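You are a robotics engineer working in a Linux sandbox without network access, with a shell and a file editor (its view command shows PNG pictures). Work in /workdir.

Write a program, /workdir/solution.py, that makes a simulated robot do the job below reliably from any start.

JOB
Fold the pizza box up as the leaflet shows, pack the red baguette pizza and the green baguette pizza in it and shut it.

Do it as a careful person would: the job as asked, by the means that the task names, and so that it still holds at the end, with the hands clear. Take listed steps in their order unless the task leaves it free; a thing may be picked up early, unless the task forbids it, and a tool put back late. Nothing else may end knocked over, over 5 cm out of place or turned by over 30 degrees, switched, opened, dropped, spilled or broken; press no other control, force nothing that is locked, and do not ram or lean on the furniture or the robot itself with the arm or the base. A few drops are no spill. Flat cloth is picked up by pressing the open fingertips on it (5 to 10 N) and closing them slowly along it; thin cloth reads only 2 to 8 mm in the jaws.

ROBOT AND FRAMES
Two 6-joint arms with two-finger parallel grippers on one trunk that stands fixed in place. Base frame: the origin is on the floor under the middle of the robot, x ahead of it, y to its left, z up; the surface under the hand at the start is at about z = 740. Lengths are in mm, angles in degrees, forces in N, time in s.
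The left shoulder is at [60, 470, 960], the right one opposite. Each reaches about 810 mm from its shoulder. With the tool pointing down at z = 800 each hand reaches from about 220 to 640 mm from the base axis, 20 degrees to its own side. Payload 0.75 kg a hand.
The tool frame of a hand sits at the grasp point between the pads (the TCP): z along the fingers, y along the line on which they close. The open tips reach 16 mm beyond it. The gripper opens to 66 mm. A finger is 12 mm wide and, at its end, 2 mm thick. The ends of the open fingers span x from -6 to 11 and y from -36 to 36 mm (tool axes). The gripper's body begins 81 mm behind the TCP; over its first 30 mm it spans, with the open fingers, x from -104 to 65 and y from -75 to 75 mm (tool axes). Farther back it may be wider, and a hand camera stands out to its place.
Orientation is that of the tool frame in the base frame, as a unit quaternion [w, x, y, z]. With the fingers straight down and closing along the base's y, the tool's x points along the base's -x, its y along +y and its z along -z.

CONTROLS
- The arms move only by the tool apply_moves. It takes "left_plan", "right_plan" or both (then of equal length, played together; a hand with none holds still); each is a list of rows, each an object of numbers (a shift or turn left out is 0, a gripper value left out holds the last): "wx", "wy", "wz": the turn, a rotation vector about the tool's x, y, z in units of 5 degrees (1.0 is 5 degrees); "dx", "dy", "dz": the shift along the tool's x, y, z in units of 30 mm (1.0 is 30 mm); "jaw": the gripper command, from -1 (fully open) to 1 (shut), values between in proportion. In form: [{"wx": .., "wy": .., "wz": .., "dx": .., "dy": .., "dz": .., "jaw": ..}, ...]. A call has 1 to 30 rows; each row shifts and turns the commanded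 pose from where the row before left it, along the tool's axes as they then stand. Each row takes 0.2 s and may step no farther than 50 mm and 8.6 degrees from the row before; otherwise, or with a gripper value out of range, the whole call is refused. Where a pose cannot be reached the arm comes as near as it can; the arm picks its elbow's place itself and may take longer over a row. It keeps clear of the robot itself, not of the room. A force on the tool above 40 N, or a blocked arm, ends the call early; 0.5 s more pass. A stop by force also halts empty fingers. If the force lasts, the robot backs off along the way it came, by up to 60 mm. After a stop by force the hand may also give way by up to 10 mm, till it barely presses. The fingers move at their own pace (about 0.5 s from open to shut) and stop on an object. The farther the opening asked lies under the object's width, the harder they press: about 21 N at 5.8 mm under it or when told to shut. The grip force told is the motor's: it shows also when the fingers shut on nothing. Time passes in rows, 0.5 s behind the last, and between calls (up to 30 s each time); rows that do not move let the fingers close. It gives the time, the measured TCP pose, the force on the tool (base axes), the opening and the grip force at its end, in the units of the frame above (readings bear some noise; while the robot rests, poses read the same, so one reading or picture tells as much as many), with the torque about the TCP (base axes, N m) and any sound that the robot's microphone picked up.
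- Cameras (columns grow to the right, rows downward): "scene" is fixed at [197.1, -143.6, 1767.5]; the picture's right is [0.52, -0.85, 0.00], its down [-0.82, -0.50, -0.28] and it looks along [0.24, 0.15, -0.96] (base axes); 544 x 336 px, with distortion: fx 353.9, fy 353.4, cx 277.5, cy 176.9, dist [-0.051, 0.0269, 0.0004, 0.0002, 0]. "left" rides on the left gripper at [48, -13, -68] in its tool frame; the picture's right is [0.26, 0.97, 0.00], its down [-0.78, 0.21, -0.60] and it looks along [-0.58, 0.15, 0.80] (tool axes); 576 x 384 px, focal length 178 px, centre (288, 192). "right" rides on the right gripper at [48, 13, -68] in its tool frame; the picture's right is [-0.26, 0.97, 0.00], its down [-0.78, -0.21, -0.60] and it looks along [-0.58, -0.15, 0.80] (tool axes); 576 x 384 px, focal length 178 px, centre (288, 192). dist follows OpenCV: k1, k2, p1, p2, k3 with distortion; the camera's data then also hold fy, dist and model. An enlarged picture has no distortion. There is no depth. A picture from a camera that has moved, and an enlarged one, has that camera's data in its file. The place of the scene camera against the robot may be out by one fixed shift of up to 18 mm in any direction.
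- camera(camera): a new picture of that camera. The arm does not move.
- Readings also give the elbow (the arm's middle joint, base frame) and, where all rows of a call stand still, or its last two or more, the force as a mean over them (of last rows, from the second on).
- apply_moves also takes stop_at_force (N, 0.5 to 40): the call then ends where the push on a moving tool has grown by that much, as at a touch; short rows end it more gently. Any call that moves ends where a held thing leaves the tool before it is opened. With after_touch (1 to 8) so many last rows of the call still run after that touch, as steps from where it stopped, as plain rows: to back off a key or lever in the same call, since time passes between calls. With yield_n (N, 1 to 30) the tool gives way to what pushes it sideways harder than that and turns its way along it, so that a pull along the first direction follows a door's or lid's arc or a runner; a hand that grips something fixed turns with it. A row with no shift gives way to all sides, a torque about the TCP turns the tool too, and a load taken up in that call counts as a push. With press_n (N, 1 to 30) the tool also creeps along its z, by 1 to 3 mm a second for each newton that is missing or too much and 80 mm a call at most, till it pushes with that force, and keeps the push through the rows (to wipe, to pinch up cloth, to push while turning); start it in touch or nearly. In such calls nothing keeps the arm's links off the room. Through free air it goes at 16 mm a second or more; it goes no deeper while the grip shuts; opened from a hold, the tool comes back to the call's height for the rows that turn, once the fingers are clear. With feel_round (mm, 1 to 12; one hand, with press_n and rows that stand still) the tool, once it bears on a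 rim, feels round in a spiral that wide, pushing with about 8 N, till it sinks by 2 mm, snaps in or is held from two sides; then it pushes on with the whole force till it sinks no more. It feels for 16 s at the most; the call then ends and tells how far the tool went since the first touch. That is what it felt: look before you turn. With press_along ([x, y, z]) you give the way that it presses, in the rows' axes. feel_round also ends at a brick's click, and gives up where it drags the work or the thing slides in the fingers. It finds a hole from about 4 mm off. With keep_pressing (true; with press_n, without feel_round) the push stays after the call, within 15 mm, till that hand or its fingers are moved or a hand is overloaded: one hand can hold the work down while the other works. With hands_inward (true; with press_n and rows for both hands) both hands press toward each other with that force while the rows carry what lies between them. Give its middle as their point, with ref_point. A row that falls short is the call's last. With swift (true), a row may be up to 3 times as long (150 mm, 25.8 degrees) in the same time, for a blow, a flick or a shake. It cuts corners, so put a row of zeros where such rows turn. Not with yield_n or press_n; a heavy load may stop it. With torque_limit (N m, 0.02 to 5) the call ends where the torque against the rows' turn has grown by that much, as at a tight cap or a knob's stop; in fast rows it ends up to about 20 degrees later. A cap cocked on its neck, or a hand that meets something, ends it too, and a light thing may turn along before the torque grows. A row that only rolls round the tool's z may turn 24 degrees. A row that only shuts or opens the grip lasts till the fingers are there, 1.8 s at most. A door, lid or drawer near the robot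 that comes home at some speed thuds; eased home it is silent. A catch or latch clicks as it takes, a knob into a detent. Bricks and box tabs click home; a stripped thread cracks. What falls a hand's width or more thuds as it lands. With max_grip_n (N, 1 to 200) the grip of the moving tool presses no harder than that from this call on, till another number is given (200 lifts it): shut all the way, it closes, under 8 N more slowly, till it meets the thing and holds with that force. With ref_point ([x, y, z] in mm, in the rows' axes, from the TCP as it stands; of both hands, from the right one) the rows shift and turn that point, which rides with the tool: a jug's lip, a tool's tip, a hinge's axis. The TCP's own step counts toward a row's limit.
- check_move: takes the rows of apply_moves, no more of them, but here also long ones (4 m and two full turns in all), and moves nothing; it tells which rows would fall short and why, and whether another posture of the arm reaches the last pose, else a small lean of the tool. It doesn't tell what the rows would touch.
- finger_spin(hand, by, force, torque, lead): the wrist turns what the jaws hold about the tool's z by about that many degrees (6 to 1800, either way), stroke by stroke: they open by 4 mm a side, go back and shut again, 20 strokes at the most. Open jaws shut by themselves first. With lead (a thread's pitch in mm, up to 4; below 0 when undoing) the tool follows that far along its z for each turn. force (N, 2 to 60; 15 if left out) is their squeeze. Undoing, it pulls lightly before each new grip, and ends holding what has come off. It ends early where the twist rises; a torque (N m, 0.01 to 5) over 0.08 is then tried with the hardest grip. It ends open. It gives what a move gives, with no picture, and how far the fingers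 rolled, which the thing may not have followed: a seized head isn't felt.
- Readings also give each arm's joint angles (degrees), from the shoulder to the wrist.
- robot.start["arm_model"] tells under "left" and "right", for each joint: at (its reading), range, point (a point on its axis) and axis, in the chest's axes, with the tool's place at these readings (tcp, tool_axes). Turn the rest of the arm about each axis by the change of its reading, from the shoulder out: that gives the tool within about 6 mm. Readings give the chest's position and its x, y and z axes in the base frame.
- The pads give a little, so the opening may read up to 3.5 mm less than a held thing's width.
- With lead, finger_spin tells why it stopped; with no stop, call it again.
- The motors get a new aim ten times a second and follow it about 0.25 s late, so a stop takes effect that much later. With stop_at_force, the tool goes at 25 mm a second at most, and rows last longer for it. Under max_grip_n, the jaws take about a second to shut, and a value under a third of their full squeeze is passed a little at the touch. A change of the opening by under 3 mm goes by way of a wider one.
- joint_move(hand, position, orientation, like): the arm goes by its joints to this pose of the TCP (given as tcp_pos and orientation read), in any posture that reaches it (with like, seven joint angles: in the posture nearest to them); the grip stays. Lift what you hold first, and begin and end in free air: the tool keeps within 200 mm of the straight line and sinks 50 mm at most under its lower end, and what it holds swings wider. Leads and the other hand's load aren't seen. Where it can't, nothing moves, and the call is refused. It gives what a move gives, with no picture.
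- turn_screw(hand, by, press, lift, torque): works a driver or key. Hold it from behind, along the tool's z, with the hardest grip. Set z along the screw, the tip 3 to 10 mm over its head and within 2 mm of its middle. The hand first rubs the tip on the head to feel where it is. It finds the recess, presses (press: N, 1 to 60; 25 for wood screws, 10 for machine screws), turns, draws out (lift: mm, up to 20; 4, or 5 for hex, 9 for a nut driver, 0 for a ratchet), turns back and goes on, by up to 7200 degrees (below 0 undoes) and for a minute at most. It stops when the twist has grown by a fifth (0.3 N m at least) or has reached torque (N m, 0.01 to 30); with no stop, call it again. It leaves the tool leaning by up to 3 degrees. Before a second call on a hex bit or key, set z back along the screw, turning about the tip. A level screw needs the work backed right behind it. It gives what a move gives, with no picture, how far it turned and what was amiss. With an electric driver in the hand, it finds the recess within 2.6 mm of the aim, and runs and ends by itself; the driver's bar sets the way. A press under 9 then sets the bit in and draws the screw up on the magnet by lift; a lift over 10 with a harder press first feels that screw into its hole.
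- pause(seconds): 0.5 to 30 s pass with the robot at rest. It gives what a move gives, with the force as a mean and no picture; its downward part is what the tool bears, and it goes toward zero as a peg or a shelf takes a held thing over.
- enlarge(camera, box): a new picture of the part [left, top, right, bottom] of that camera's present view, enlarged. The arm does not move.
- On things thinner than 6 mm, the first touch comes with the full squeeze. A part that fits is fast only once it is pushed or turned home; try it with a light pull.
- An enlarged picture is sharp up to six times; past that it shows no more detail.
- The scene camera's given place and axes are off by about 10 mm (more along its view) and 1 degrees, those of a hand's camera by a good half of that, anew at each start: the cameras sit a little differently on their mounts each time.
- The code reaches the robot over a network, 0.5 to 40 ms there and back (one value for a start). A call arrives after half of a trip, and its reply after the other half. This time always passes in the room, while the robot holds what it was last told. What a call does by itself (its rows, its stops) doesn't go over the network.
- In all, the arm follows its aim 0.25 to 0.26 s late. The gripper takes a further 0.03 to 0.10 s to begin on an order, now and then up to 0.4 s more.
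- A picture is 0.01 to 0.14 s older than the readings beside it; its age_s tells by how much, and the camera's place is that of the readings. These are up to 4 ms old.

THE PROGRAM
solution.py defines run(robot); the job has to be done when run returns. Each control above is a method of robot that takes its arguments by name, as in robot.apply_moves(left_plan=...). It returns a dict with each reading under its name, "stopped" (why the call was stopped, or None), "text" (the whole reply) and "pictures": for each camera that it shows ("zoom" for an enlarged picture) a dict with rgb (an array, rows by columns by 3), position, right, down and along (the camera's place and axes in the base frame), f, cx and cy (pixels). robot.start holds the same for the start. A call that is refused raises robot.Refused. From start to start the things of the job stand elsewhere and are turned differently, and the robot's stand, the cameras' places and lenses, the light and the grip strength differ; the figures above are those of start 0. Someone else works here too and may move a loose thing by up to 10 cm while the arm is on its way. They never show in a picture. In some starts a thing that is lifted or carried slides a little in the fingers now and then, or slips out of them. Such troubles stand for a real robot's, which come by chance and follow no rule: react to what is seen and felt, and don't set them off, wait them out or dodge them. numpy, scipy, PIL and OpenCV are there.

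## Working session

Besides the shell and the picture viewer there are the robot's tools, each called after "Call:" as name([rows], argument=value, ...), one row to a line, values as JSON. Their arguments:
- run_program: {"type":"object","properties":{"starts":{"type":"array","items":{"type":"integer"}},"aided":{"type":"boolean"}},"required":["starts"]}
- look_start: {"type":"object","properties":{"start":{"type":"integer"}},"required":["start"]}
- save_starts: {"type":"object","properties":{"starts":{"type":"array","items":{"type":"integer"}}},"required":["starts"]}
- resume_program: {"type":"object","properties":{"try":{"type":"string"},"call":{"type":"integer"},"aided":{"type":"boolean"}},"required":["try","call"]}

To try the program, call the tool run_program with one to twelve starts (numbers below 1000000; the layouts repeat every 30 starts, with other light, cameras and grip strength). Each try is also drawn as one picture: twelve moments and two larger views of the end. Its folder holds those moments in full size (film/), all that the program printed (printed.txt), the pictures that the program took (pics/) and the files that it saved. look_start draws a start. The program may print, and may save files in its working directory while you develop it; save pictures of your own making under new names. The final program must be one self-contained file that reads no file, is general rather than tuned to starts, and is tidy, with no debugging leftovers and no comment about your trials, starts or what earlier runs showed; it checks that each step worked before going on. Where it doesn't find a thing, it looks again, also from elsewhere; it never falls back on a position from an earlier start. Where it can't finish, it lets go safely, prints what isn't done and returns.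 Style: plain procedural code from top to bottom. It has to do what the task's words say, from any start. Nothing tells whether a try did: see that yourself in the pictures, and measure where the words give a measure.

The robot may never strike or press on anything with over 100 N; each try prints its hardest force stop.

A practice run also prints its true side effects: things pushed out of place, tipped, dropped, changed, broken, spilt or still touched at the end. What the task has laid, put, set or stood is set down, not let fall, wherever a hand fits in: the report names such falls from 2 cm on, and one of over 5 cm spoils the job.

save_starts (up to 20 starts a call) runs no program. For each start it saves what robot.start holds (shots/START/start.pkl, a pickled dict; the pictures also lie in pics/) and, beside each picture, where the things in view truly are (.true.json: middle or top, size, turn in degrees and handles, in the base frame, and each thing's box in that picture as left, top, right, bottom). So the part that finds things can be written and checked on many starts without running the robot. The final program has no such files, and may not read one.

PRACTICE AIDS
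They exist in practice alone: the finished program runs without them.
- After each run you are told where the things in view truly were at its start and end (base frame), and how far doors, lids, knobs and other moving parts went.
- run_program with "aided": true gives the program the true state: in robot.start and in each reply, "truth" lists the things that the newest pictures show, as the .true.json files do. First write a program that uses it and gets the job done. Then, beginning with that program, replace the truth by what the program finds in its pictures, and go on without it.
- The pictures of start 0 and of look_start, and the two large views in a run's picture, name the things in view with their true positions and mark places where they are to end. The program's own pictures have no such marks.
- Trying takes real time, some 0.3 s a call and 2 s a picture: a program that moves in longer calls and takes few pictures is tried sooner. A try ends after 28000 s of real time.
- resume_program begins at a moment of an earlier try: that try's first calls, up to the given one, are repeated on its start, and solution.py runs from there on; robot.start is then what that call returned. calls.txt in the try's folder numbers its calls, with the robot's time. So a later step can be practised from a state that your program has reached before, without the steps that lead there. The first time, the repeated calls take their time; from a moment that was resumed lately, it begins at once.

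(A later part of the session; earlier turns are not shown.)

```bash
cd /workdir; cat w/core.py
```

```text
import re
from itertools import product

import cv2
import numpy as np
from scipy.optimize import least_squares
from scipy.spatial.distance import cdist
from scipy.spatial.transform import Rotation

HANDS = ('left', 'right')
SIGN = {'left': -1.0, 'right': 1.0}
TABLE = 740.0
CARD = 2.8
S = {}      # the robot, its last reply and what is known of the things
ARM = {}    # for each hand: calibration, wanted joint angles, last command


class Trouble(Exception):
    """A step that cannot be finished."""


# ---------------------------------------------------------------- geometry

def vec(*x):
    return np.array(x, float)


UP = vec(0, 0, 1)


def unit(v):
    return np.asarray(v, float) / np.linalg.norm(v)


def sin(deg):
    return np.sin(np.radians(deg))


def cos(deg):
    return np.cos(np.radians(deg))


def rot_x(a):
    c, s = cos(a), sin(a)
    return np.array([[1, 0, 0], [0, c, -s], [0, s, c]])


def rot_y(a):
    c, s = cos(a), sin(a)
    return np.array([[c, 0, s], [0, 1, 0], [-s, 0, c]])


def rot_z(a):
    c, s = cos(a), sin(a)
    return np.array([[c, -s, 0], [s, c, 0], [0, 0, 1]])


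def turn(w):
    """The matrix of a rotation vector in degrees."""
    return cv2.Rodrigues(np.radians(np.asarray(w, float)))[0]


def turn_of(R):
    return np.degrees(Rotation.from_matrix(R).as_rotvec())


def axes(z, y):
    """Tool axes with the fingers along z, closing as nearly along y as they can."""
    z = unit(z)
    y = unit(y - z * np.dot(y, z))
    return np.c_[np.cross(y, z), y, z]


def between(a, b, t):
    return a[0] + (b[0] - a[0]) * t, a[1] @ turn(turn_of(a[1].T @ b[1]) * t)


# ---------------------------------------------------------------- arm model

LIMITS = np.array([[-175, 175], [-104, 70], [18, 178], [-175, 175], [-105, 126], [-175, 175]], float)
DEADBAND = vec(0.25, 0.56, 0.47, 0.15, 0.12, 0.38)     # degrees lost to friction
STIFFNESS = vec(79, 246, 240, 54, 86, 17)              # N m / rad
HAND_LENGTH = 199.7


def shoulder(h):
    return vec(60, -470 * SIGN[h], 960)


def chain(root, q):
    """TCP, tool axes, elbow and wrist for six joint angles."""
    upper = rot_z(q[0]) @ rot_y(q[1])
    elbow = root + upper @ vec(60, 0, 300)
    fore = upper @ rot_y(q[2])
    wrist = elbow + fore[:, 2] * 300
    R = fore @ rot_z(q[3]) @ rot_y(q[4]) @ rot_z(q[5])
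    return wrist + R[:, 2] * HAND_LENGTH, R, elbow, wrist


def solve_chain(root, pose, near):
    """Joint angles for a pose and the margin to the nearest limit (negative: out of reach)."""
    d = pose[0] - pose[1][:, 2] * HAND_LENGTH - root
    r, far, upper = np.hypot(d[0], d[1]), np.linalg.norm(d), np.hypot(60, 300)
    bend = np.arccos(np.clip((far ** 2 - upper ** 2 - 300 ** 2) / (600 * upper), -1, 1))
    crank = np.arctan2(60, 300)
    lift = np.arctan2(r, d[2]) - np.arctan2(300 * np.sin(bend), upper + 300 * np.cos(bend)) - crank
    arm = np.degrees([np.arctan2(d[1], d[0]), lift, bend + crank])
    M = (rot_z(arm[0]) @ rot_y(arm[1] + arm[2])).T @ pose[1]
    options = [np.r_[arm, np.degrees([np.arctan2(s * M[1, 2], s * M[0, 2]), s * np.arccos(np.clip(M[2, 2], -1, 1)),
                                      np.arctan2(s * M[2, 1], -s * M[2, 0])])] for s in (1, -1)]
    room = lambda q: np.minimum(q - LIMITS[:, 0], LIMITS[:, 1] - q)
    q = min(options, key=lambda q: np.abs(q - near).sum() + 20 * np.maximum(8 - room(q)[3:], 0).sum())
    return np.clip(q, *LIMITS.T), min(np.delete(room(q), 2).min(), (upper + 299 - far) / 2)


def pose_of(h, q):
    return chain(ARM[h]['root'], q)[:2]


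def joints_for(h, pose, near=None):
    return solve_chain(ARM[h]['root'], pose, ARM[h]['q'] if near is None else near)


def read_pose(h):
    w, x, y, z = S['reply'][h + '_orientation']
    return vec(*S['reply'][h + '_tcp_pos']), Rotation.from_quat([x, y, z, w]).as_matrix()


def read_joints(h):
    j, s = S['reply'][h + '_joint angles'], SIGN[h]
    return vec(s * j[0], j[1], j[3], s * j[4], j[5], s * j[6])


def motor_joints(h):
    """The motors' angles, refined by the pose reading where the wrist allows it."""
    coarse = read_joints(h)
    fine = solve_chain(shoulder(h), read_pose(h), coarse)[0]
    return fine if np.abs(fine - coarse).max() < 1 else coarse


def true_pose(h):
    return pose_of(h, motor_joints(h) + ARM[h]['offset'])


def tip_now(h):
    p, R = true_pose(h)
    return p + R @ ARM[h]['tip']


def force(h):
    return vec(*S['reply'][h + '_ft_force'])


def give(h, q, push):
    """How far the joints give way (degrees) to the arm's weight and to a push of the tip."""
    root = ARM[h]['root']
    p, R, elbow, wrist = chain(root, q)
    fore = rot_z(q[0]) @ rot_y(q[1] + q[2])
    across = rot_z(q[0])[:, 1]
    spin = np.array([UP, across, across, fore[:, 2], fore @ rot_z(q[3])[:, 1], R[:, 2]])
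    origin = np.array([root, root, elbow, wrist, wrist, wrist])
    moment = lambda point, f: (np.cross(point - origin, f) * spin).sum(1)
    sag = moment(wrist + R[:, 2] * 90, -UP) * vec(0, 0.95 / 400, 0.55 / 300, 0.65 / 90, 0.35 / 90, 0)
    return sag - np.degrees(moment(p + R @ ARM[h]['tip'], push) / 1000 / STIFFNESS)


# ---------------------------------------------------------------- motion
# A way is a list of (joint angles, opening in mm or None, push of the tip in N or None).

def command(h, q, push):
    """The pose to command so that the soft arm really gets to q and pushes as asked."""
    a = ARM[h]
    a['lead'] = np.clip(a['lead'] + 4 * (q - a['q']), -DEADBAND, DEADBAND)
    a['q'] = q
    if push is not None:
        a['push'] = np.asarray(push, float)
    return chain(shoulder(h), q - a['offset'] + a['lead'] + a['bias'] - give(h, q, a['push']))[:2]


def rows_for(h, way):
    rows = []
    for q, opening, push in way:
        a, b = ARM[h]['sent'], command(h, q, push)
        ARM[h]['sent'] = b
        shift, w = a[1].T @ (b[0] - a[0]) / 30, turn_of(a[1].T @ b[1]) / 5
        row = dict(zip(('dx', 'dy', 'dz', 'wx', 'wy', 'wz'), map(float, np.r_[shift, w])))
        if opening is not None:
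            row['jaw'] = float(np.clip(1 - opening / 33, -1, 1))
        rows.append(row)
    return rows


def go(left=None, right=None, carrying=False, **options):
    """Plays the ways together. Card that slides out from between the fingers is no reason to stop."""
    ways = {h: list(w) for h, w in (('left', left), ('right', right)) if w}
    count, done = max(map(len, ways.values())), 0
    for way in ways.values():
        way += [(way[-1][0], None, None)] * (count - len(way))
    while done < count:
        plans = {h + '_plan': rows_for(h, way[done:done + 30]) for h, way in ways.items()}
        S['reply'] = S['robot'].apply_moves(**plans, **options)
        hear()
        stop = S['reply']['stopped'] or ''
        if 'left the tool' in stop and not carrying:
            done += int(re.search(r'row (\d+)', stop).group(1)) - 1
            for h in HANDS:
                if h in ways or -force(h) @ ARM[h]['push'] <= 0.6 * ARM[h]['push'] @ ARM[h]['push']:
                    ARM[h]['sent'] = read_pose(h)
                    ways.setdefault(h, [(ARM[h]['q'], None, None)] * count)
        elif stop or 'short by' in S['reply']['text']:
            for h in HANDS:
                ARM[h].update(sent=read_pose(h), q=motor_joints(h) + ARM[h]['offset'], push=np.zeros(3))
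            raise Trouble(f"the arm stopped: {stop or 'it fell short'}")
        else:
            done += 30


def hear():
    pass


def swing(h, *stops, opening=None):
    """A way through the stops that is straight in joint space."""
    way = []
    for q0, q1 in zip((ARM[h]['q'],) + stops, stops):
        n = int(np.abs(q1 - q0).max() / 9) + 1
        while True:
            qs = np.linspace(q0, q1, n + 1)
            poses = [pose_of(h, q) for q in qs]
            if all(np.linalg.norm(a[0] - b[0]) < 32 and np.linalg.norm(turn_of(a[1].T @ b[1])) < 6
                   for a, b in zip(poses, poses[1:])):
                break
            n += 1 + n // 8
        way += [(q, opening, None) for q in qs[1:]]
    return way


def line(h, pose, opening=None, push=None, rows=1, after=None):
    """A straight way to the pose, over which the push changes evenly. It may go on from the end of another way."""
    q, _, old = after[-1] if after else (ARM[h]['q'], None, ARM[h]['push'])
    new = old if push is None else np.asarray(push, float)
    start, way = pose_of(h, q), list(after or [])
    size = max(np.linalg.norm(pose[0] - start[0]) / 28, np.linalg.norm(turn_of(start[1].T @ pose[1])) / 5.5,
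               np.linalg.norm(new - old) / 9)
    n = max(rows, int(np.ceil(size)))
    for k in range(1, n + 1):
        q, margin = joints_for(h, between(start, pose, k / n), q)
        if margin < -8:
            raise Trouble(f'the {h} hand cannot reach {np.round(pose[0])}')
        way.append((q, opening, old + (new - old) * k / n))
    return way


def wanted(h):
    return pose_of(h, ARM[h]['q'])


def move(h, *poses, opening=None, push=None, rows=1, **options):
    way = None
    for pose in poses:
        way = line(h, pose, opening, push, rows, way)
    go(**{h: way}, **options)


def shift(h, by, **how):
    p, R = wanted(h)
    move(h, (p + by, R), **how)


def at_tip(h, point, R):
    return point - R @ ARM[h]['tip'], R


def trim(h):
    """Learns what is left of the tracking error, in free air."""
    a = ARM[h]
    a['bias'] = np.clip(a['bias'] + a['q'] - a['offset'] - motor_joints(h), -1.5, 1.5)


def anchor(h):
    """Makes the robot's commanded pose known, by a joint move to where the hand is."""
    pose, q, s = read_pose(h), motor_joints(h), SIGN[h]
    x, y, z, w = Rotation.from_matrix(pose[1]).as_quat()
    S['reply'] = S['robot'].joint_move(hand=h, position=pose[0].tolist(), orientation=[float(v) for v in (w, x, y, z)],
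                                       like=[float(v) for v in (s * q[0], q[1], 0, q[2], s * q[3], q[4], s * q[5])])
    ARM[h].update(sent=pose, q=q + ARM[h]['offset'], lead=np.zeros(6), push=np.zeros(3))


def begin(robot):
    S.update(robot=robot, reply=robot.start, fold=dict.fromkeys(PANELS, 0.0), things=np.zeros((0, 4)))
    for h in HANDS:
        ARM[h] = dict(root=shoulder(h), offset=np.zeros(6), bias=np.zeros(6), extra=np.zeros(3), tip=vec(1, 0, 16))
    for h in HANDS:
        anchor(h)


def park_joints(h):
    return joints_for(h, (vec(330, -430 * SIGN[h], 1000), axes(-UP, vec(0, 1, 0))), np.zeros(6))[0]


# ---------------------------------------------------------------- the blank
# Box frame: u across the blank, v along it toward the lid, z up from the table.

HALF_OUTLINE = [
    (0, -207), (34, -207), (34, -209.8), (68, -209.8), (68, -207), (86, -207), (89, -156.6), (89, -150),
    (92.3, -150), (92.3, -96), (95.2, -96), (95.2, -153), (133, -153), (143, -133), (143, -93.3), (144.7, -93.3),
    (144.7, 93.3), (143, 93.3), (143, 133), (133, 153), (95.2, 153), (95.2, 96), (92, 96), (92, 149.7),
    (87.2, 149.7), (87.2, 156), (98, 159), (106, 165), (114, 174), (123, 188), (132.8, 206), (132.8, 309.5),
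    (87.2, 327), (87.2, 333), (83, 333.5), (71, 378.5), (0, 378.5)]
SLOT = [(32, -92.3), (32, -87.5), (69, -87.5), (69, -92.3), (32, -92.3)]


def blank_edges():
    """Points on the flat blank's edges, their outward normals, and whether they border a narrow cut."""
    points, normals, narrow = [], [], []
    for polygon in (HALF_OUTLINE, SLOT):
        for a, b in zip(np.array(polygon, float), np.array(polygon[1:], float)):
            length = np.linalg.norm(b - a)
            t = (b - a) / length
            for s in np.arange(4, length - 3, 6):
                for side in (1, -1):
                    points.append((side * (a + t * s)[0], (a + t * s)[1], CARD))
                    normals.append((side * t[1], -t[0], 0))
                    narrow.append(polygon is SLOT or (a[0] == b[0] and 91 < a[0] < 96))
    return np.array(points), np.array(normals), np.array(narrow)


def box_point(u, v, z):
    return S['box'][0] + S['box'][1] @ vec(u, v, z)


def box_dir(u, v, z):
    return S['box'][1] @ vec(u, v, z)


def in_box(point):
    return (point - S['box'][0]) @ S['box'][1]


def box_pose(x):
    return vec(x[0], x[1], TABLE), rot_z(x[2])


def box_numbers():
    return vec(*S['box'][0][:2], np.degrees(np.arctan2(S['box'][1][1, 0], S['box'][1][0, 0])))


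# ---------------------------------------------------------------- pictures

def picture(camera):
    """A new picture, with the place of its camera as well as it is known."""
    reply = S['robot'].camera(camera=camera)
    seen(reply)
    pic = dict(reply['pictures'][camera])
    pic['smooth'] = cv2.GaussianBlur(pic['rgb'].astype(np.float32), (0, 0), 0.7)
    u, _, vt = np.linalg.svd(np.array([pic['right'], pic['down'], pic['along']], float).T)
    pic['eye'] = vec(*pic['position']), u @ vt
    if camera in HANDS:
        pic['hand'], pic['joints'] = camera, motor_joints(camera)
        p, R = read_pose(camera)
        mount = ARM[camera].setdefault('mount', (R.T @ (pic['eye'][0] - p), R.T @ pic['eye'][1]))
        pic['eye'] = ride(true_pose(camera), mount)
    return pic


def seen(reply):
    pass


def ride(a, b):
    """The pose b, given in the frame a."""
    return a[0] + a[1] @ b[0], a[1] @ b[1]


def inverse(a):
    return -a[1].T @ a[0], a[1].T


def nudged(a, x):
    return a[0] + x[:3], turn(x[3:6]) @ a[1]


def project(pic, eye, points):
    """Pixels of the points and their depths."""
    q = (points - eye[0]) @ eye[1]
    depth = np.maximum(q[:, 2], 1e-3)
    x, y = q[:, 0] / depth, q[:, 1] / depth
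    if pic.get('dist') is not None:
        k1, k2, p1, p2, k3 = pic['dist']
        r2 = np.minimum(x * x + y * y, 1.5)
        g = 1 + k1 * r2 + k2 * r2 ** 2 + k3 * r2 ** 3
        x, y = x * g + 2 * p1 * x * y + p2 * (r2 + 2 * x * x), y * g + p1 * (r2 + 2 * y * y) + 2 * p2 * x * y
    return np.c_[pic['f'] * x + pic['cx'] - 0.5, pic.get('fy', pic['f']) * y + pic['cy'] - 0.5], q[:, 2]


MAP_X, MAP_Y, MAP_STEP = 100.0, -700.0, 4.0


def from_above(pic, z=TABLE):
    """The picture laid out on a level plane: rows along x, columns along y. Black where nothing is seen."""
    x, y = np.meshgrid(np.arange(MAP_X, 860, MAP_STEP), np.arange(MAP_Y, 860, MAP_STEP), indexing='ij')
    uv, depth = project(pic, pic['eye'], np.c_[x.ravel(), y.ravel(), np.full(x.size, z)])
    uv[depth < 20] = -99
    uv = np.clip(uv, -99, 9999).reshape(*x.shape, 2).astype(np.float32)
    return cv2.remap(pic['smooth'], uv[..., 0], uv[..., 1], cv2.INTER_LINEAR)


def spot_blank(pic):
    """Rough x, y and turn of the flat blank, and how well it matches (1 at best)."""
    top = from_above(pic)
    bright = top.max(2) > 70
    paleness = top[..., 2] / np.maximum(top[..., 0], 1)
    card = np.where(bright, np.clip((paleness - 0.83) / 0.08, -1, 1), 0).astype(np.float32)
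    card = np.pad(card, 100)
    outline = np.array(HALF_OUTLINE + [(-u, v) for u, v in HALF_OUTLINE[::-1]])
    best = (-1, None)
    for yaw in range(-60, 61, 3):
        inside = np.zeros((221, 221), np.uint8)
        cv2.fillPoly(inside, [np.int32(np.round(outline @ rot_z(yaw)[:2, :2].T / MAP_STEP + 110))[:, ::-1]], 1)
        disc = cv2.getStructuringElement(cv2.MORPH_ELLIPSE, (13, 13))
        rim = inside - cv2.erode(inside, disc)
        template = (0.3 * inside + rim - (cv2.dilate(inside, disc) - inside)).astype(np.float32)
        match = cv2.matchTemplate(card, template, cv2.TM_CCORR) / np.abs(template).sum()
        i, j = np.unravel_index(match.argmax(), match.shape)
        if match[i, j] > best[0]:
            best = match[i, j], vec(MAP_X + (i + 10) * MAP_STEP, MAP_Y + (j + 10) * MAP_STEP, yaw)
    return best[1], best[0]


def find_edges(pic, eye, points, normals, radius):
    """Looks across each model edge for the step from card to something darker."""
    uv, depth = project(pic, eye, points)
    along = project(pic, eye, points + np.cross(normals, UP))[0] - uv
    across = np.c_[along[:, 1], -along[:, 0]]
    across /= np.linalg.norm(across, axis=1)[:, None] + 1e-9
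    scale = (across * (project(pic, eye, points + normals)[0] - uv)).sum(1)
    across *= np.sign(scale)[:, None]
    s = np.arange(-radius - 2, radius + 2.01, 0.5)
    grid = np.clip(uv[:, None] + s[None, :, None] * across[:, None], -99, 9999).astype(np.float32)
    colour = cv2.remap(pic['smooth'], grid[..., 0], grid[..., 1], cv2.INTER_LINEAR, borderMode=cv2.BORDER_REPLICATE)
    fall, inner, s = colour[:, 3:-5, 2] - colour[:, 5:-3, 2], colour[:, :-8], s[4:-4]
    score = fall * (inner[..., 2] > 80) * (inner[..., 2] > 0.85 * inner[..., 0]) * (1 - 0.4 * np.abs(s) / radius)
    k, i = np.arange(len(uv)), score.argmax(1).clip(1, len(s) - 2)
    a, b, c = fall[k, i - 1], fall[k, i], fall[k, i + 1]
    off = s[i] + np.clip(0.25 * (a - c) / np.minimum(a - 2 * b + c, -1e-6), -0.5, 0.5)
    height, width = pic['smooth'].shape[:2]
    found = (depth > 25) & (uv > 3).all(1) & (uv < (width - 4, height - 4)).all(1)
    found &= (score[k, i] > 7) & (np.abs(off) < radius - 0.6)
    return found, uv + across * off[:, None], across, np.abs(scale)


def misfit(pic, eye, match):
    points, pixels, across = match
    return ((project(pic, eye, points)[0] - pixels) * across).sum(1)


def match_blank(pic, box):
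    """Fits the camera's pose to the flat blank. Gives that pose in the box frame and the edges that agree."""
    points, normals, narrow = blank_edges()
    start, x = ride(inverse(box), pic['eye']), np.zeros(6)
    for radius in (24, 16, 10, 6, 4, 2.5, 2.5):
        found, pixels, across, scale = find_edges(pic, nudged(start, x), points, normals, radius)
        found &= ~narrow | ((radius < 5) & (scale > 1))
        match = points[found], pixels[found], across[found]
        x = least_squares(lambda x: np.r_[misfit(pic, nudged(start, x), match) * 8 / radius, x[:3] / 20, x[3:] / 5],
                          x, loss='cauchy').x
    good = np.abs(misfit(pic, nudged(start, x), match)) < 1
    return nudged(start, x), tuple(m[good] for m in match)


# ---------------------------------------------------------------- calibration

def body_corners(pose):
    return np.array([(x, y, -81) for x in (-104, 65) for y in (-75, 75)]) @ pose[1].T + pose[0]


def viewpoints(h, pic, count):
    """Postures, as unlike each other as can be, from which the hand's camera sees much of the blank's edge."""
    rng = np.random.default_rng(0)
    edge = blank_edges()[0][::4] @ S['box'][1].T + S['box'][0]
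    options = []
    for _ in range(6000):
        z = rot_z(rng.uniform(0, 360)) @ rot_y(rng.uniform(0, 50)) @ -UP
        pose = (vec(rng.uniform(260, 500), S['box'][0][1] + rng.uniform(-220, 220), rng.uniform(830, 950)),
                axes(z, rot_z(rng.uniform(0, 360))[:, 0]))
        corners, eye = body_corners(pose), ride(pose, ARM[h]['mount'])
        if corners[:, 2].min() < 850 or corners[:, 0].max() > 570 or corners[:, 0].min() < 200 or eye[1][2, 2] > -0.65:
            continue
        q, margin = joints_for(h, pose, np.zeros(6))
        uv, depth = project(pic, eye, edge)
        free = (depth > 50) & (np.abs(uv[:, 0] - 288) < 280) & (uv[:, 1] > 5)
        free &= (uv[:, 1] < 130) | ((np.abs(uv[:, 0] - 288) < 60) & (uv[:, 1] < 380))
        if margin > 10 and abs(q[3]) < 80 and q[4] > 20 and abs(q[5]) < 150 and free.mean() > 0.3:
            options.append(q)
    weight = vec(2, 1, 1, 1.5, 1.5, 0.6)
    chosen = options[:1]
    while len(chosen) < min(count, len(options)):
        chosen.append(max(options, key=lambda q: min(np.linalg.norm((q - c) * weight) for c in chosen)))
    return sorted(chosen, key=lambda q: q[5] * SIGN[h])


def adjust(pictures):
    """Joint offsets, shoulder places, camera mounts and the blank's pose that explain all the pictures."""
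    first = box_numbers()
    spread = np.r_[30, 30, 10, np.tile([1.5] * 3 + [2.5] * 3 + [3] * 3 + [6] * 3 + [0.6] * 3, 2)]

    def parts(x, h):
        y = x[3 + 15 * HANDS.index(h):][:15]
        return y[:6], shoulder(h) + y[6:9], nudged(ARM[h]['mount'], y[9:])

    def errors(x, pic):
        offset, root, mount = parts(x, pic['hand'])
        eye = ride(chain(root, pic['joints'] + offset), mount)
        return misfit(pic, ride(inverse(box_pose(first + x[:3])), eye), pic['match'])

    x = np.zeros(len(spread))
    for softness in (4, 0.7):
        x = least_squares(lambda x: np.concatenate([errors(x, p) / softness for p in pictures] + [3 * x / spread]),
                          x, loss='soft_l1', x_scale=spread, max_nfev=15).x
    return {h: parts(x, h) for h in HANDS}, first + x[:3], [np.median(np.abs(errors(x, p))) for p in pictures]


def calibrate():
    go(left=swing('left', park_joints('left'), opening=66), right=swing('right', park_joints('right'), opening=66))
    rough, _ = spot_blank(picture('scene'))
    S['box'] = box_pose(rough)
    pictures = []
    for h in HANDS:
        for q in viewpoints(h, picture(h), 9):
            go(**{h: swing(h, q) + [(q, None, None)]})
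            pic = picture(h)
            guesses = [box_numbers() + (dx, dy, 0) for dx, dy in ((0, 0), (30, 0), (-30, 0), (0, 30), (0, -30))]
            eye, pic['match'] = max((match_blank(pic, box_pose(g)) for g in guesses), key=lambda t: len(t[1][0]))
            if len(pic['match'][0]) > 70:
                pictures.append(pic)
        go(**{h: swing(h, park_joints(h))})
    arms, box, errors = adjust(pictures)
    print('calibration', [len(p['match'][0]) for p in pictures], np.round(errors, 2), rough, box)
    S['box'] = box_pose(box)
    for h in HANDS:
        ARM[h]['offset'], ARM[h]['root'], ARM[h]['mount'] = arms[h]
        ARM[h]['q'] = ARM[h]['q'] + ARM[h]['offset']
```

```bash
cd /workdir; cat w/model.py; cat w/dev.py; cat w/mk2.sh; cat w/e21.py
```

```text
# ---------------------------------------------------------------- the box's panels

def mirrored(half):
    return half + [(-u, v) for u, v in half[::-1]]


def make_panels():
    """For each panel: its parent, the middle of its crease, the way it lies from there, and its flat outline."""
    panels = {
        'base': (None, None, None, mirrored([(91.5, -96.5), (91.5, 96.5)])),
        'front wall': ('base', (0, -96.5), (0, -1), mirrored([(92.3, -150), (92.3, -96.5)])),
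        'wall top': ('front wall', (0, -150), (0, -1), mirrored([(89, -156.6), (89, -150)])),
        'inner wall': ('wall top', (0, -156.6), (0, -1), mirrored(HALF_OUTLINE[1:7])),
        'back wall': ('base', (0, 96.5), (0, 1), mirrored([(92, 96.5), (92, 149.7)])),
        'lid': ('back wall', (0, 149.7), (0, 1), mirrored([(87.2, 149.7), (87.2, 333)])),
        'flap': ('lid', (0, 333), (0, 1), mirrored([(83, 333), (71, 378.5)]))}
    side = [(91.5, -93.3), (144.7, -93.3), (144.7, 93.3), (91.5, 93.3)]
    ear = [(143, 93.3), (143, 133), (133, 153), (95.2, 153), (95.2, 93.3)]
    for s, where in ((-1, 'near'), (1, 'far')):
        panels[where + ' side'] = 'base', (s * 91.5, 0), (s, 0), [(s * u, v) for u, v in side[::s]]
        panels[where + ' wing'] = 'lid', (s * 87.2, 250), (s, 0), [(s * u, v) for u, v in HALF_OUTLINE[25:33][::s]]
        for f, end in ((-1, ' front ear'), (1, ' back ear')):
            panels[where + end] = where + ' side', (s * 119, f * 93.3), (0, f), [(s * u, f * v) for u, v in ear[::s * f]]
    return panels


PANELS = make_panels()


def family(name):
    """A panel and those that hang on it."""
    return [name] + [n for child in PANELS if PANELS[child][0] == name for n in family(child)]


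def crease_frame(name, fold=None):
    """At the middle of a crease: x the way the panel would lie unfolded, z out of the parent's inner face."""
    parent, point, out, _ = PANELS[name]
    return ride(panel_pose(parent, fold), (vec(*point, CARD / 2), np.c_[vec(*out, 0), vec(-out[1], out[0], 0), UP]))


def panel_pose(name, fold=None):
    """Where a panel's flat coordinates lie now, or would lie with some folds changed."""
    parent, point, out, _ = PANELS[name]
    if parent is None:
        return S['box']
    R = turn(vec(out[1], -out[0], 0) * {**S['fold'], **(fold or {})}[name])
    point = vec(*point, CARD / 2)
    return ride(panel_pose(parent, fold), (point - R @ point, R))


def carried(pose, points):
    return np.asarray(points, float) @ pose[1].T + pose[0]


def panel_dots(name, step=10):
    """Points all over a flat panel."""
    outline = np.float32(PANELS[name][3])
    low, high = outline.min(0), outline.max(0)
    us, vs = (np.linspace(a, b, int((b - a) / step) + 2) for a, b in zip(low, high))
    return np.array([(u, v, CARD / 2) for u in us for v in vs if cv2.pointPolygonTest(outline, (u, v), True) > -1])


DOTS = {name: panel_dots(name) for name in PANELS}


# ---------------------------------------------------------------- room to move in
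# Hands, arms and obstacles are sets of balls: rows of x, y, z and radius.

FINGER = [(1.5, 1, 11, 5), (1, 5, -4, 10), (-7, 10, -22, 11), (9, 10, -22, 11), (-14, 16, -50, 15), (14, 16, -50, 15)]
PALM = ([(x, y, -86, 14) for x in (-6, 6) for y in (-62, -40, -20, 0, 20, 40, 62)]
        + [(x, y, z, 2) for x in (-17, 17) for y in (-74, 74) for z in (-74, -98)]
        + [(-5, 0, -118, 36), (-80, 0, -120, 26), (-100, 0, -122, 26), (0, 0, -165, 36)])
FINGERS = 2 * len(FINGER)


def balls(h, q, opening):
    p, R, elbow, wrist = chain(ARM[h]['root'], q)
    hand = np.array([(x, s * (opening / 2 + y), z, r) for s in (1, -1) for x, y, z, r in FINGER]
                    + PALM + [(52, 13 * SIGN[h], -86, 15)])
    hand[:, :3] = carried((p, R), hand[:, :3])
    return np.r_[hand, np.c_[np.linspace(wrist, elbow, 6), np.full(6, 42)]]


def balls_now(h):
    return balls(h, ARM[h]['q'], S['reply'][h + '_opening'])


def other(h):
    return HANDS[1 - HANDS.index(h)]


def gap(a, b):
    return (cdist(a[:, :3], b[:, :3]) - a[:, 3:] - b[:, 3]).min()


def obstacles(without=()):
    """The box, less some panels, and the other things on the table."""
    dots = np.concatenate([carried(panel_pose(n), DOTS[n]) for n in PANELS if n == 'base' or n not in without])
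    dots = dots[dots[:, 2] > TABLE + 4]
    return np.r_[np.c_[dots, np.full(len(dots), 2)], S['things']]


def room(body, things):
    """How far balls are from the table, the robot's own plinth and the things."""
    x, _, z, r = body.T
    plinth = np.hypot(np.maximum(x - 178, 0), np.maximum(z - 840, 0)) - r
    return min((z - r - TABLE).min(), plinth.min(), gap(body, things))


def rate(h, plan, things, spared):
    """Ease (about 12 at best, under 0 if impossible), swept balls and first joint angles of a plan.

    A plan is a list of (pose, opening). The arm must stay clear of the things, the fingers only of the spared ones."""
    steps = plan[:1]
    for (a, _), (b, opening) in zip(plan, plan[1:]):
        n = int(max(np.linalg.norm(b[0] - a[0]) / 70, np.linalg.norm(turn_of(a[1].T @ b[1])) / 20)) + 1
        steps += [(between(a, b, k / n), opening) for k in range(1, n + 1)]
    q, ease, swept, qs = vec(0, 0, 90, 0, 60, 0), 12, [], []
    for pose, opening in steps:
        q, margin = joints_for(h, pose, q)
        ease = min(ease, margin, abs(q[4]) - 8, 60 - np.abs(q - qs[-1]).max() if qs else 12)
        if ease < 0:
            return ease - 100, None, None
        qs.append(q)
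        swept.append(balls(h, q, opening))
    ease = min(ease, room(np.concatenate([body[FINGERS:] for body in swept]), things) + 2,
               gap(np.concatenate([body[:FINGERS] for body in swept]), spared) + 4)
    return ease, np.concatenate(swept), qs[0]


def ranked(options, moving=(), touched=()):
    """Options are (hand, cost, plan, anything). Gives (merit, option, balls, joint angles), the best first."""
    found, things, spared = [], obstacles(moving), obstacles((*moving, *touched))
    for option in options:
        ease, swept, q = rate(option[0], option[2], things, spared)
        if ease > 0:
            found.append((ease - option[1], option, swept, q))
    return sorted(found, key=lambda entry: -entry[0])


def choose(options, moving, touched=()):
    found = ranked(options, moving, touched)
    if not found:
        raise Trouble(f'no hand can get at the {moving[0]}')
    return found[0]


def travel(h, goal, opening):
    """Brings the hand to the goal's joint angles, round the box, the things and the other arm."""
    things, start = np.r_[obstacles(), balls_now(other(h))], ARM[h]['q']
    free = lambda q: min(room(balls(h, q, o), things) for o in (opening, S['reply'][h + '_opening']))

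    def raised(q, rise):
        p, R = pose_of(h, q)
        higher, margin = joints_for(h, (p + UP * rise, R), q)
        return [higher] if rise and margin > 2 and np.abs(higher - q).max() < 60 else []

    enough, best = min(25, free(start) - 1, free(goal) - 1), None
    for middle in ([], [park_joints(h)]):
        for rise in (0, 60, 130, 220):
            way = swing(h, *raised(start, rise), *middle, *raised(goal, rise), goal, opening=opening)
            least = min(free(q) for q, _, _ in way)
            if best is None or (best[0] < enough and least > best[0]):
                best = least, way
            if best[0] >= enough:
                break
        if best[0] >= enough:
            break
    if best[0] < min(enough, 5):
        raise Trouble(f'the {h} hand finds no free way')
    go(**{h: best[1] + [(goal, None, None)]})


def park(*hands):
    for h in hands or sorted(HANDS, key=lambda h: -wanted(h)[0][2]):
        if np.abs(ARM[h]['q'] - park_joints(h)).max() > 1:
            ARM[h]['bias'] = np.zeros(6)
            travel(h, park_joints(h), 66)


def placed(frame, point, R, y=0):
    """The pose with axes R that has the lowest end of the fingers, y from their middle, at a point. All in a frame."""
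    R = frame[1] @ R
    tip = vec(1.5 - 5.5 * np.clip(6 * R[2, 0], -1, 1), y, 16)
    return carried(frame, point) - R @ tip, R


def moved(pose, by):
    return pose[0] + by, pose[1]


def jaws_along_x(roll, lean, flip):
    """Fingers down and closing along x (the tool's y is flip * x), leaning about x, then rolled toward -x."""
    return rot_y(-roll) @ rot_x(lean) @ axes(-UP, vec(flip, 0, 0))


# ================================================================ DEV ONLY
import pickle, os, base64, zlib, traceback
np.set_printoptions(precision=1,suppress=True,linewidth=200)
TRUE={'near side':'left side','far side':'right side','near front ear':'left front ear','far front ear':'right front ear','near back ear':'left back ear','far back ear':'right back ear','front wall':'front wall','wall top':'wall top','inner wall':'inner wall','back wall':'back wall','lid':'lid','near wing':'left lid wing','far wing':'right lid wing','flap':'lid flap'}
SHORT=dict(zip(TRUE,'ns fs nfe ffe nbe fbe F T I B lid nw fw flap'.split()))
D={'calls':0,'watch':0}
class Counted:
    def __init__(s,r): s.r=r; s.start=r.start; s.Refused=r.Refused
    def __getattr__(s,n):
        f=getattr(s.r,n)
        def g(**k):
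            r=f(**k); D['calls']+=1; D['time']=r.get('time_s',D.get('time')); return r
        return g
def seen(reply):
    if 'truth' in reply:
        t=reply['truth']; t=t['things'] if isinstance(t,dict) else t
        D.setdefault('T',{}).update({x['name']:x for x in t}); D['fresh']={x['name'] for x in t}
_hear=hear
def hear():
    _hear(); r=S['reply']
    D.setdefault('log',[]).append(({h:(ARM[h]['q'],ARM[h]['push'],ARM[h]['tip'],ARM[h]['sent']) for h in HANDS},{k:v for k,v in r.items() if k not in ('pictures','truth')},S.get('box')))
    for l in r['text'].split('\n'):
        if not l.startswith(('left_','right_','time_s','chest')) and l.strip() and any(w in l for w in ('short','sound','click','hear','thud')): print('   TEXT',r['time_s'],l[:160])
    if r['stopped']: print('   STOP',r['time_s'],r['stopped'][:90])
def fb(h): return (force(h)@S['box'][1]).round(0).astype(int).tolist()
def tb(h): return in_box(tip_now(h))
def zoom(at=None,size=240):
    sc=D.get('sc') or S['robot'].camera(camera='scene')['pictures']['scene']; D['sc']={k:v for k,v in sc.items() if k!='rgb'}
    eye=(vec(*sc['position']),np.array([sc['right'],sc['down'],sc['along']]).T); at=box_point(0,60,20) if at is None else at
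    c,d=project(sc,eye,at[None]); c=c[0]; w=size*sc['f']/d[0]*1.6
    r=S['robot'].enlarge(camera='scene',box=[int(x) for x in (max(0,c[0]-w),max(0,c[1]-w*.62),min(544,c[0]+w),min(336,c[1]+w*.62))]); seen(r); return r
def truth_text(changed=False):
    if 'T' not in D: return ''
    T=D['T']; b=T.get('pizza box',{}); o=[]; last=D.setdefault('shown',{})
    for n,t in TRUE.items():
        k='pizza box '+t
        if k in T and (abs(T[k]['now']-last.get(n,0))>1.5 if changed else abs(T[k]['now'])>1.5): o.append(f"{SHORT[n]}={T[k]['now']:.0f}{'' if k in D['fresh'] else '?'}"); last[n]=T[k]['now']
    return ('' if changed else f"{[int(x) for x in b.get('centre',[])]} {b.get('yaw')} ")+(f"t{b.get('tilt')} " if b.get('tilt') else '')+' '.join(o)
def ints(x): return ','.join(str(int(round(v))) for v in x)
def watch(h,tag=''):
    if not D['watch']: return
    if D['watch']>1: zoom(tip_now(h),170)
    e=in_box(wanted(h)[0])-in_box(true_pose(h)[0])
    print(' ',h[0],tag if isinstance(tag,str) else round(tag),ints(tb(h)),'e',ints(e),'f',ints(fb(h)),'o',ints((S['reply'][h+'_opening'],S['reply'][h+'_finger_force'])),truth_text(True) if D['watch']>1 else '')
def true_box():
    T=D['T']; b=T['pizza box']; a=[];w=[]
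    for n in ('front wall','back wall','near side','far side'):
        k='pizza box '+TRUE[n]
        if k in D['fresh']:
            x=T[k]['axis']; d=PANELS[n][2]; a.append(np.degrees(np.arctan2(x[1],x[0])-np.arctan2(-d[0],d[1])))
            p=np.array(T[k]['pivot'][:2])-b['centre'][:2]; a.append(np.degrees(np.arctan2(p[1],p[0])-np.arctan2(d[1],d[0])))
    y=b['yaw']+np.mean([0]+[(x-b['yaw']+180)%360-180 for x in a])
    return vec(b['centre'][0],b['centre'][1],y)
def truth_look(tag=''):
    park(); r=zoom()
    if 'delta' not in D: D['delta']=box_numbers()-true_box(); D['delta'][2]=0; print('delta',D['delta'])
    S['box']=box_pose(true_box()+D['delta'])
    for n,t in TRUE.items():
        if 'pizza box '+t in D['fresh']: S['fold'][n]=D['T']['pizza box '+t]['now']
    things=[]
    for n in ('red baguette pizza','green baguette pizza'):
        t=D['T'].get(n)
        if t: things+=[np.r_[vec(*t['centre'])+rot_z(t['yaw'])@vec(0,y,-8),22] for y in (-55,-25,0,25,55)]
    S['things']=np.array(things+[(625+.58*z,y,740+z,30) for y in range(-30,420,40) for z in range(0,270,35)])
    print('LOOK',tag,D['calls'],truth_text())
def checkpoint(i):
    S['reply']=S['robot'].pause(seconds=0.5)
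    st=({k:v for k,v in S.items() if k not in ('robot','reply')},ARM,{k:v for k,v in D.items() if k!='log'},i)
    open(f"ck_{D['calls']}.txt",'w').write(base64.b64encode(zlib.compress(pickle.dumps(st))).decode()); print(f"  [ck step {i} call {D['calls']}]")
def setup(robot):
    """calibrate, or take the cached calibration of this start"""
    begin(robot); seen(robot.start); key=tuple(robot.start['left_tcp_pos'])
    if key in CACHE:
        x=np.array(CACHE[key]); S['box']=box_pose(x[:3])
        for i,h in enumerate(HANDS):
            y=x[3+15*i:][:15]; ARM[h].update(offset=y[:6],root=y[6:9],mount=(y[9:12],turn(y[12:15])),q=ARM[h]['q']+y[:6])
        go(left=swing('left',park_joints('left'),opening=66),right=swing('right',park_joints('right'),opening=66))
    else:
        calibrate()
        x=np.concatenate([box_numbers()]+[np.r_[ARM[h]['offset'],ARM[h]['root'],ARM[h]['mount'][0],turn_of(ARM[h]['mount'][1])] for h in HANDS])
        open('cache.txt','w').write(f'{key}:{np.round(x,3).tolist()},\n')
def run(robot):
    robot=Counted(robot); i=0
    try:
        if robot.start['time_s']>0:
            s,a,d,i=pickle.loads(zlib.decompress(base64.b64decode(CK))); S.update(s,robot=robot,reply=robot.start); ARM.update(a); D.update(d)
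        else: setup(robot); truth_look('start')
        for k,(name,step,w) in list(enumerate(STEPS))[i:]:
            if k>i or i==0: checkpoint(k)
            D['watch']=w; step(); truth_look(name)
        checkpoint(len(STEPS))
    except Exception as e:
        print('EXC',repr(e),[(f.name,f.lineno) for f in traceback.extract_tb(e.__traceback__)][1:])
        try: zoom(); print(truth_text())
        except Exception: pass
    finally: pickle.dump(D.get('log'),open('log.pkl','wb'))
#!/bin/bash
# mk2.sh [runs/X/ck_N.txt] files...
cd /workdir; cat runs/*/cache.txt w/cache.txt 2>/dev/null | sort -u > /tmp/c.txt; cp /tmp/c.txt w/cache.txt
CK=""; if [[ $1 == *ck_* ]]; then CK=$(cat $1); shift; fi
(cat w/core.py w/model.py; cat w/sight.py 2>/dev/null; cat w/steps.py w/dev.py; echo "CACHE={"; cat w/cache.txt; echo "}"; echo "CK='$CK'"; cat "$@") > solution.py; python3 -m py_compile solution.py
STEPS=[('',None,0)]*3+[('flat far',lambda:flatten('far side'),2),('flat near',lambda:flatten('near side'),2),('fbe',lambda:fold_ear('far back ear'),2),('ffe',lambda:fold_ear('far front ear'),2)]
```

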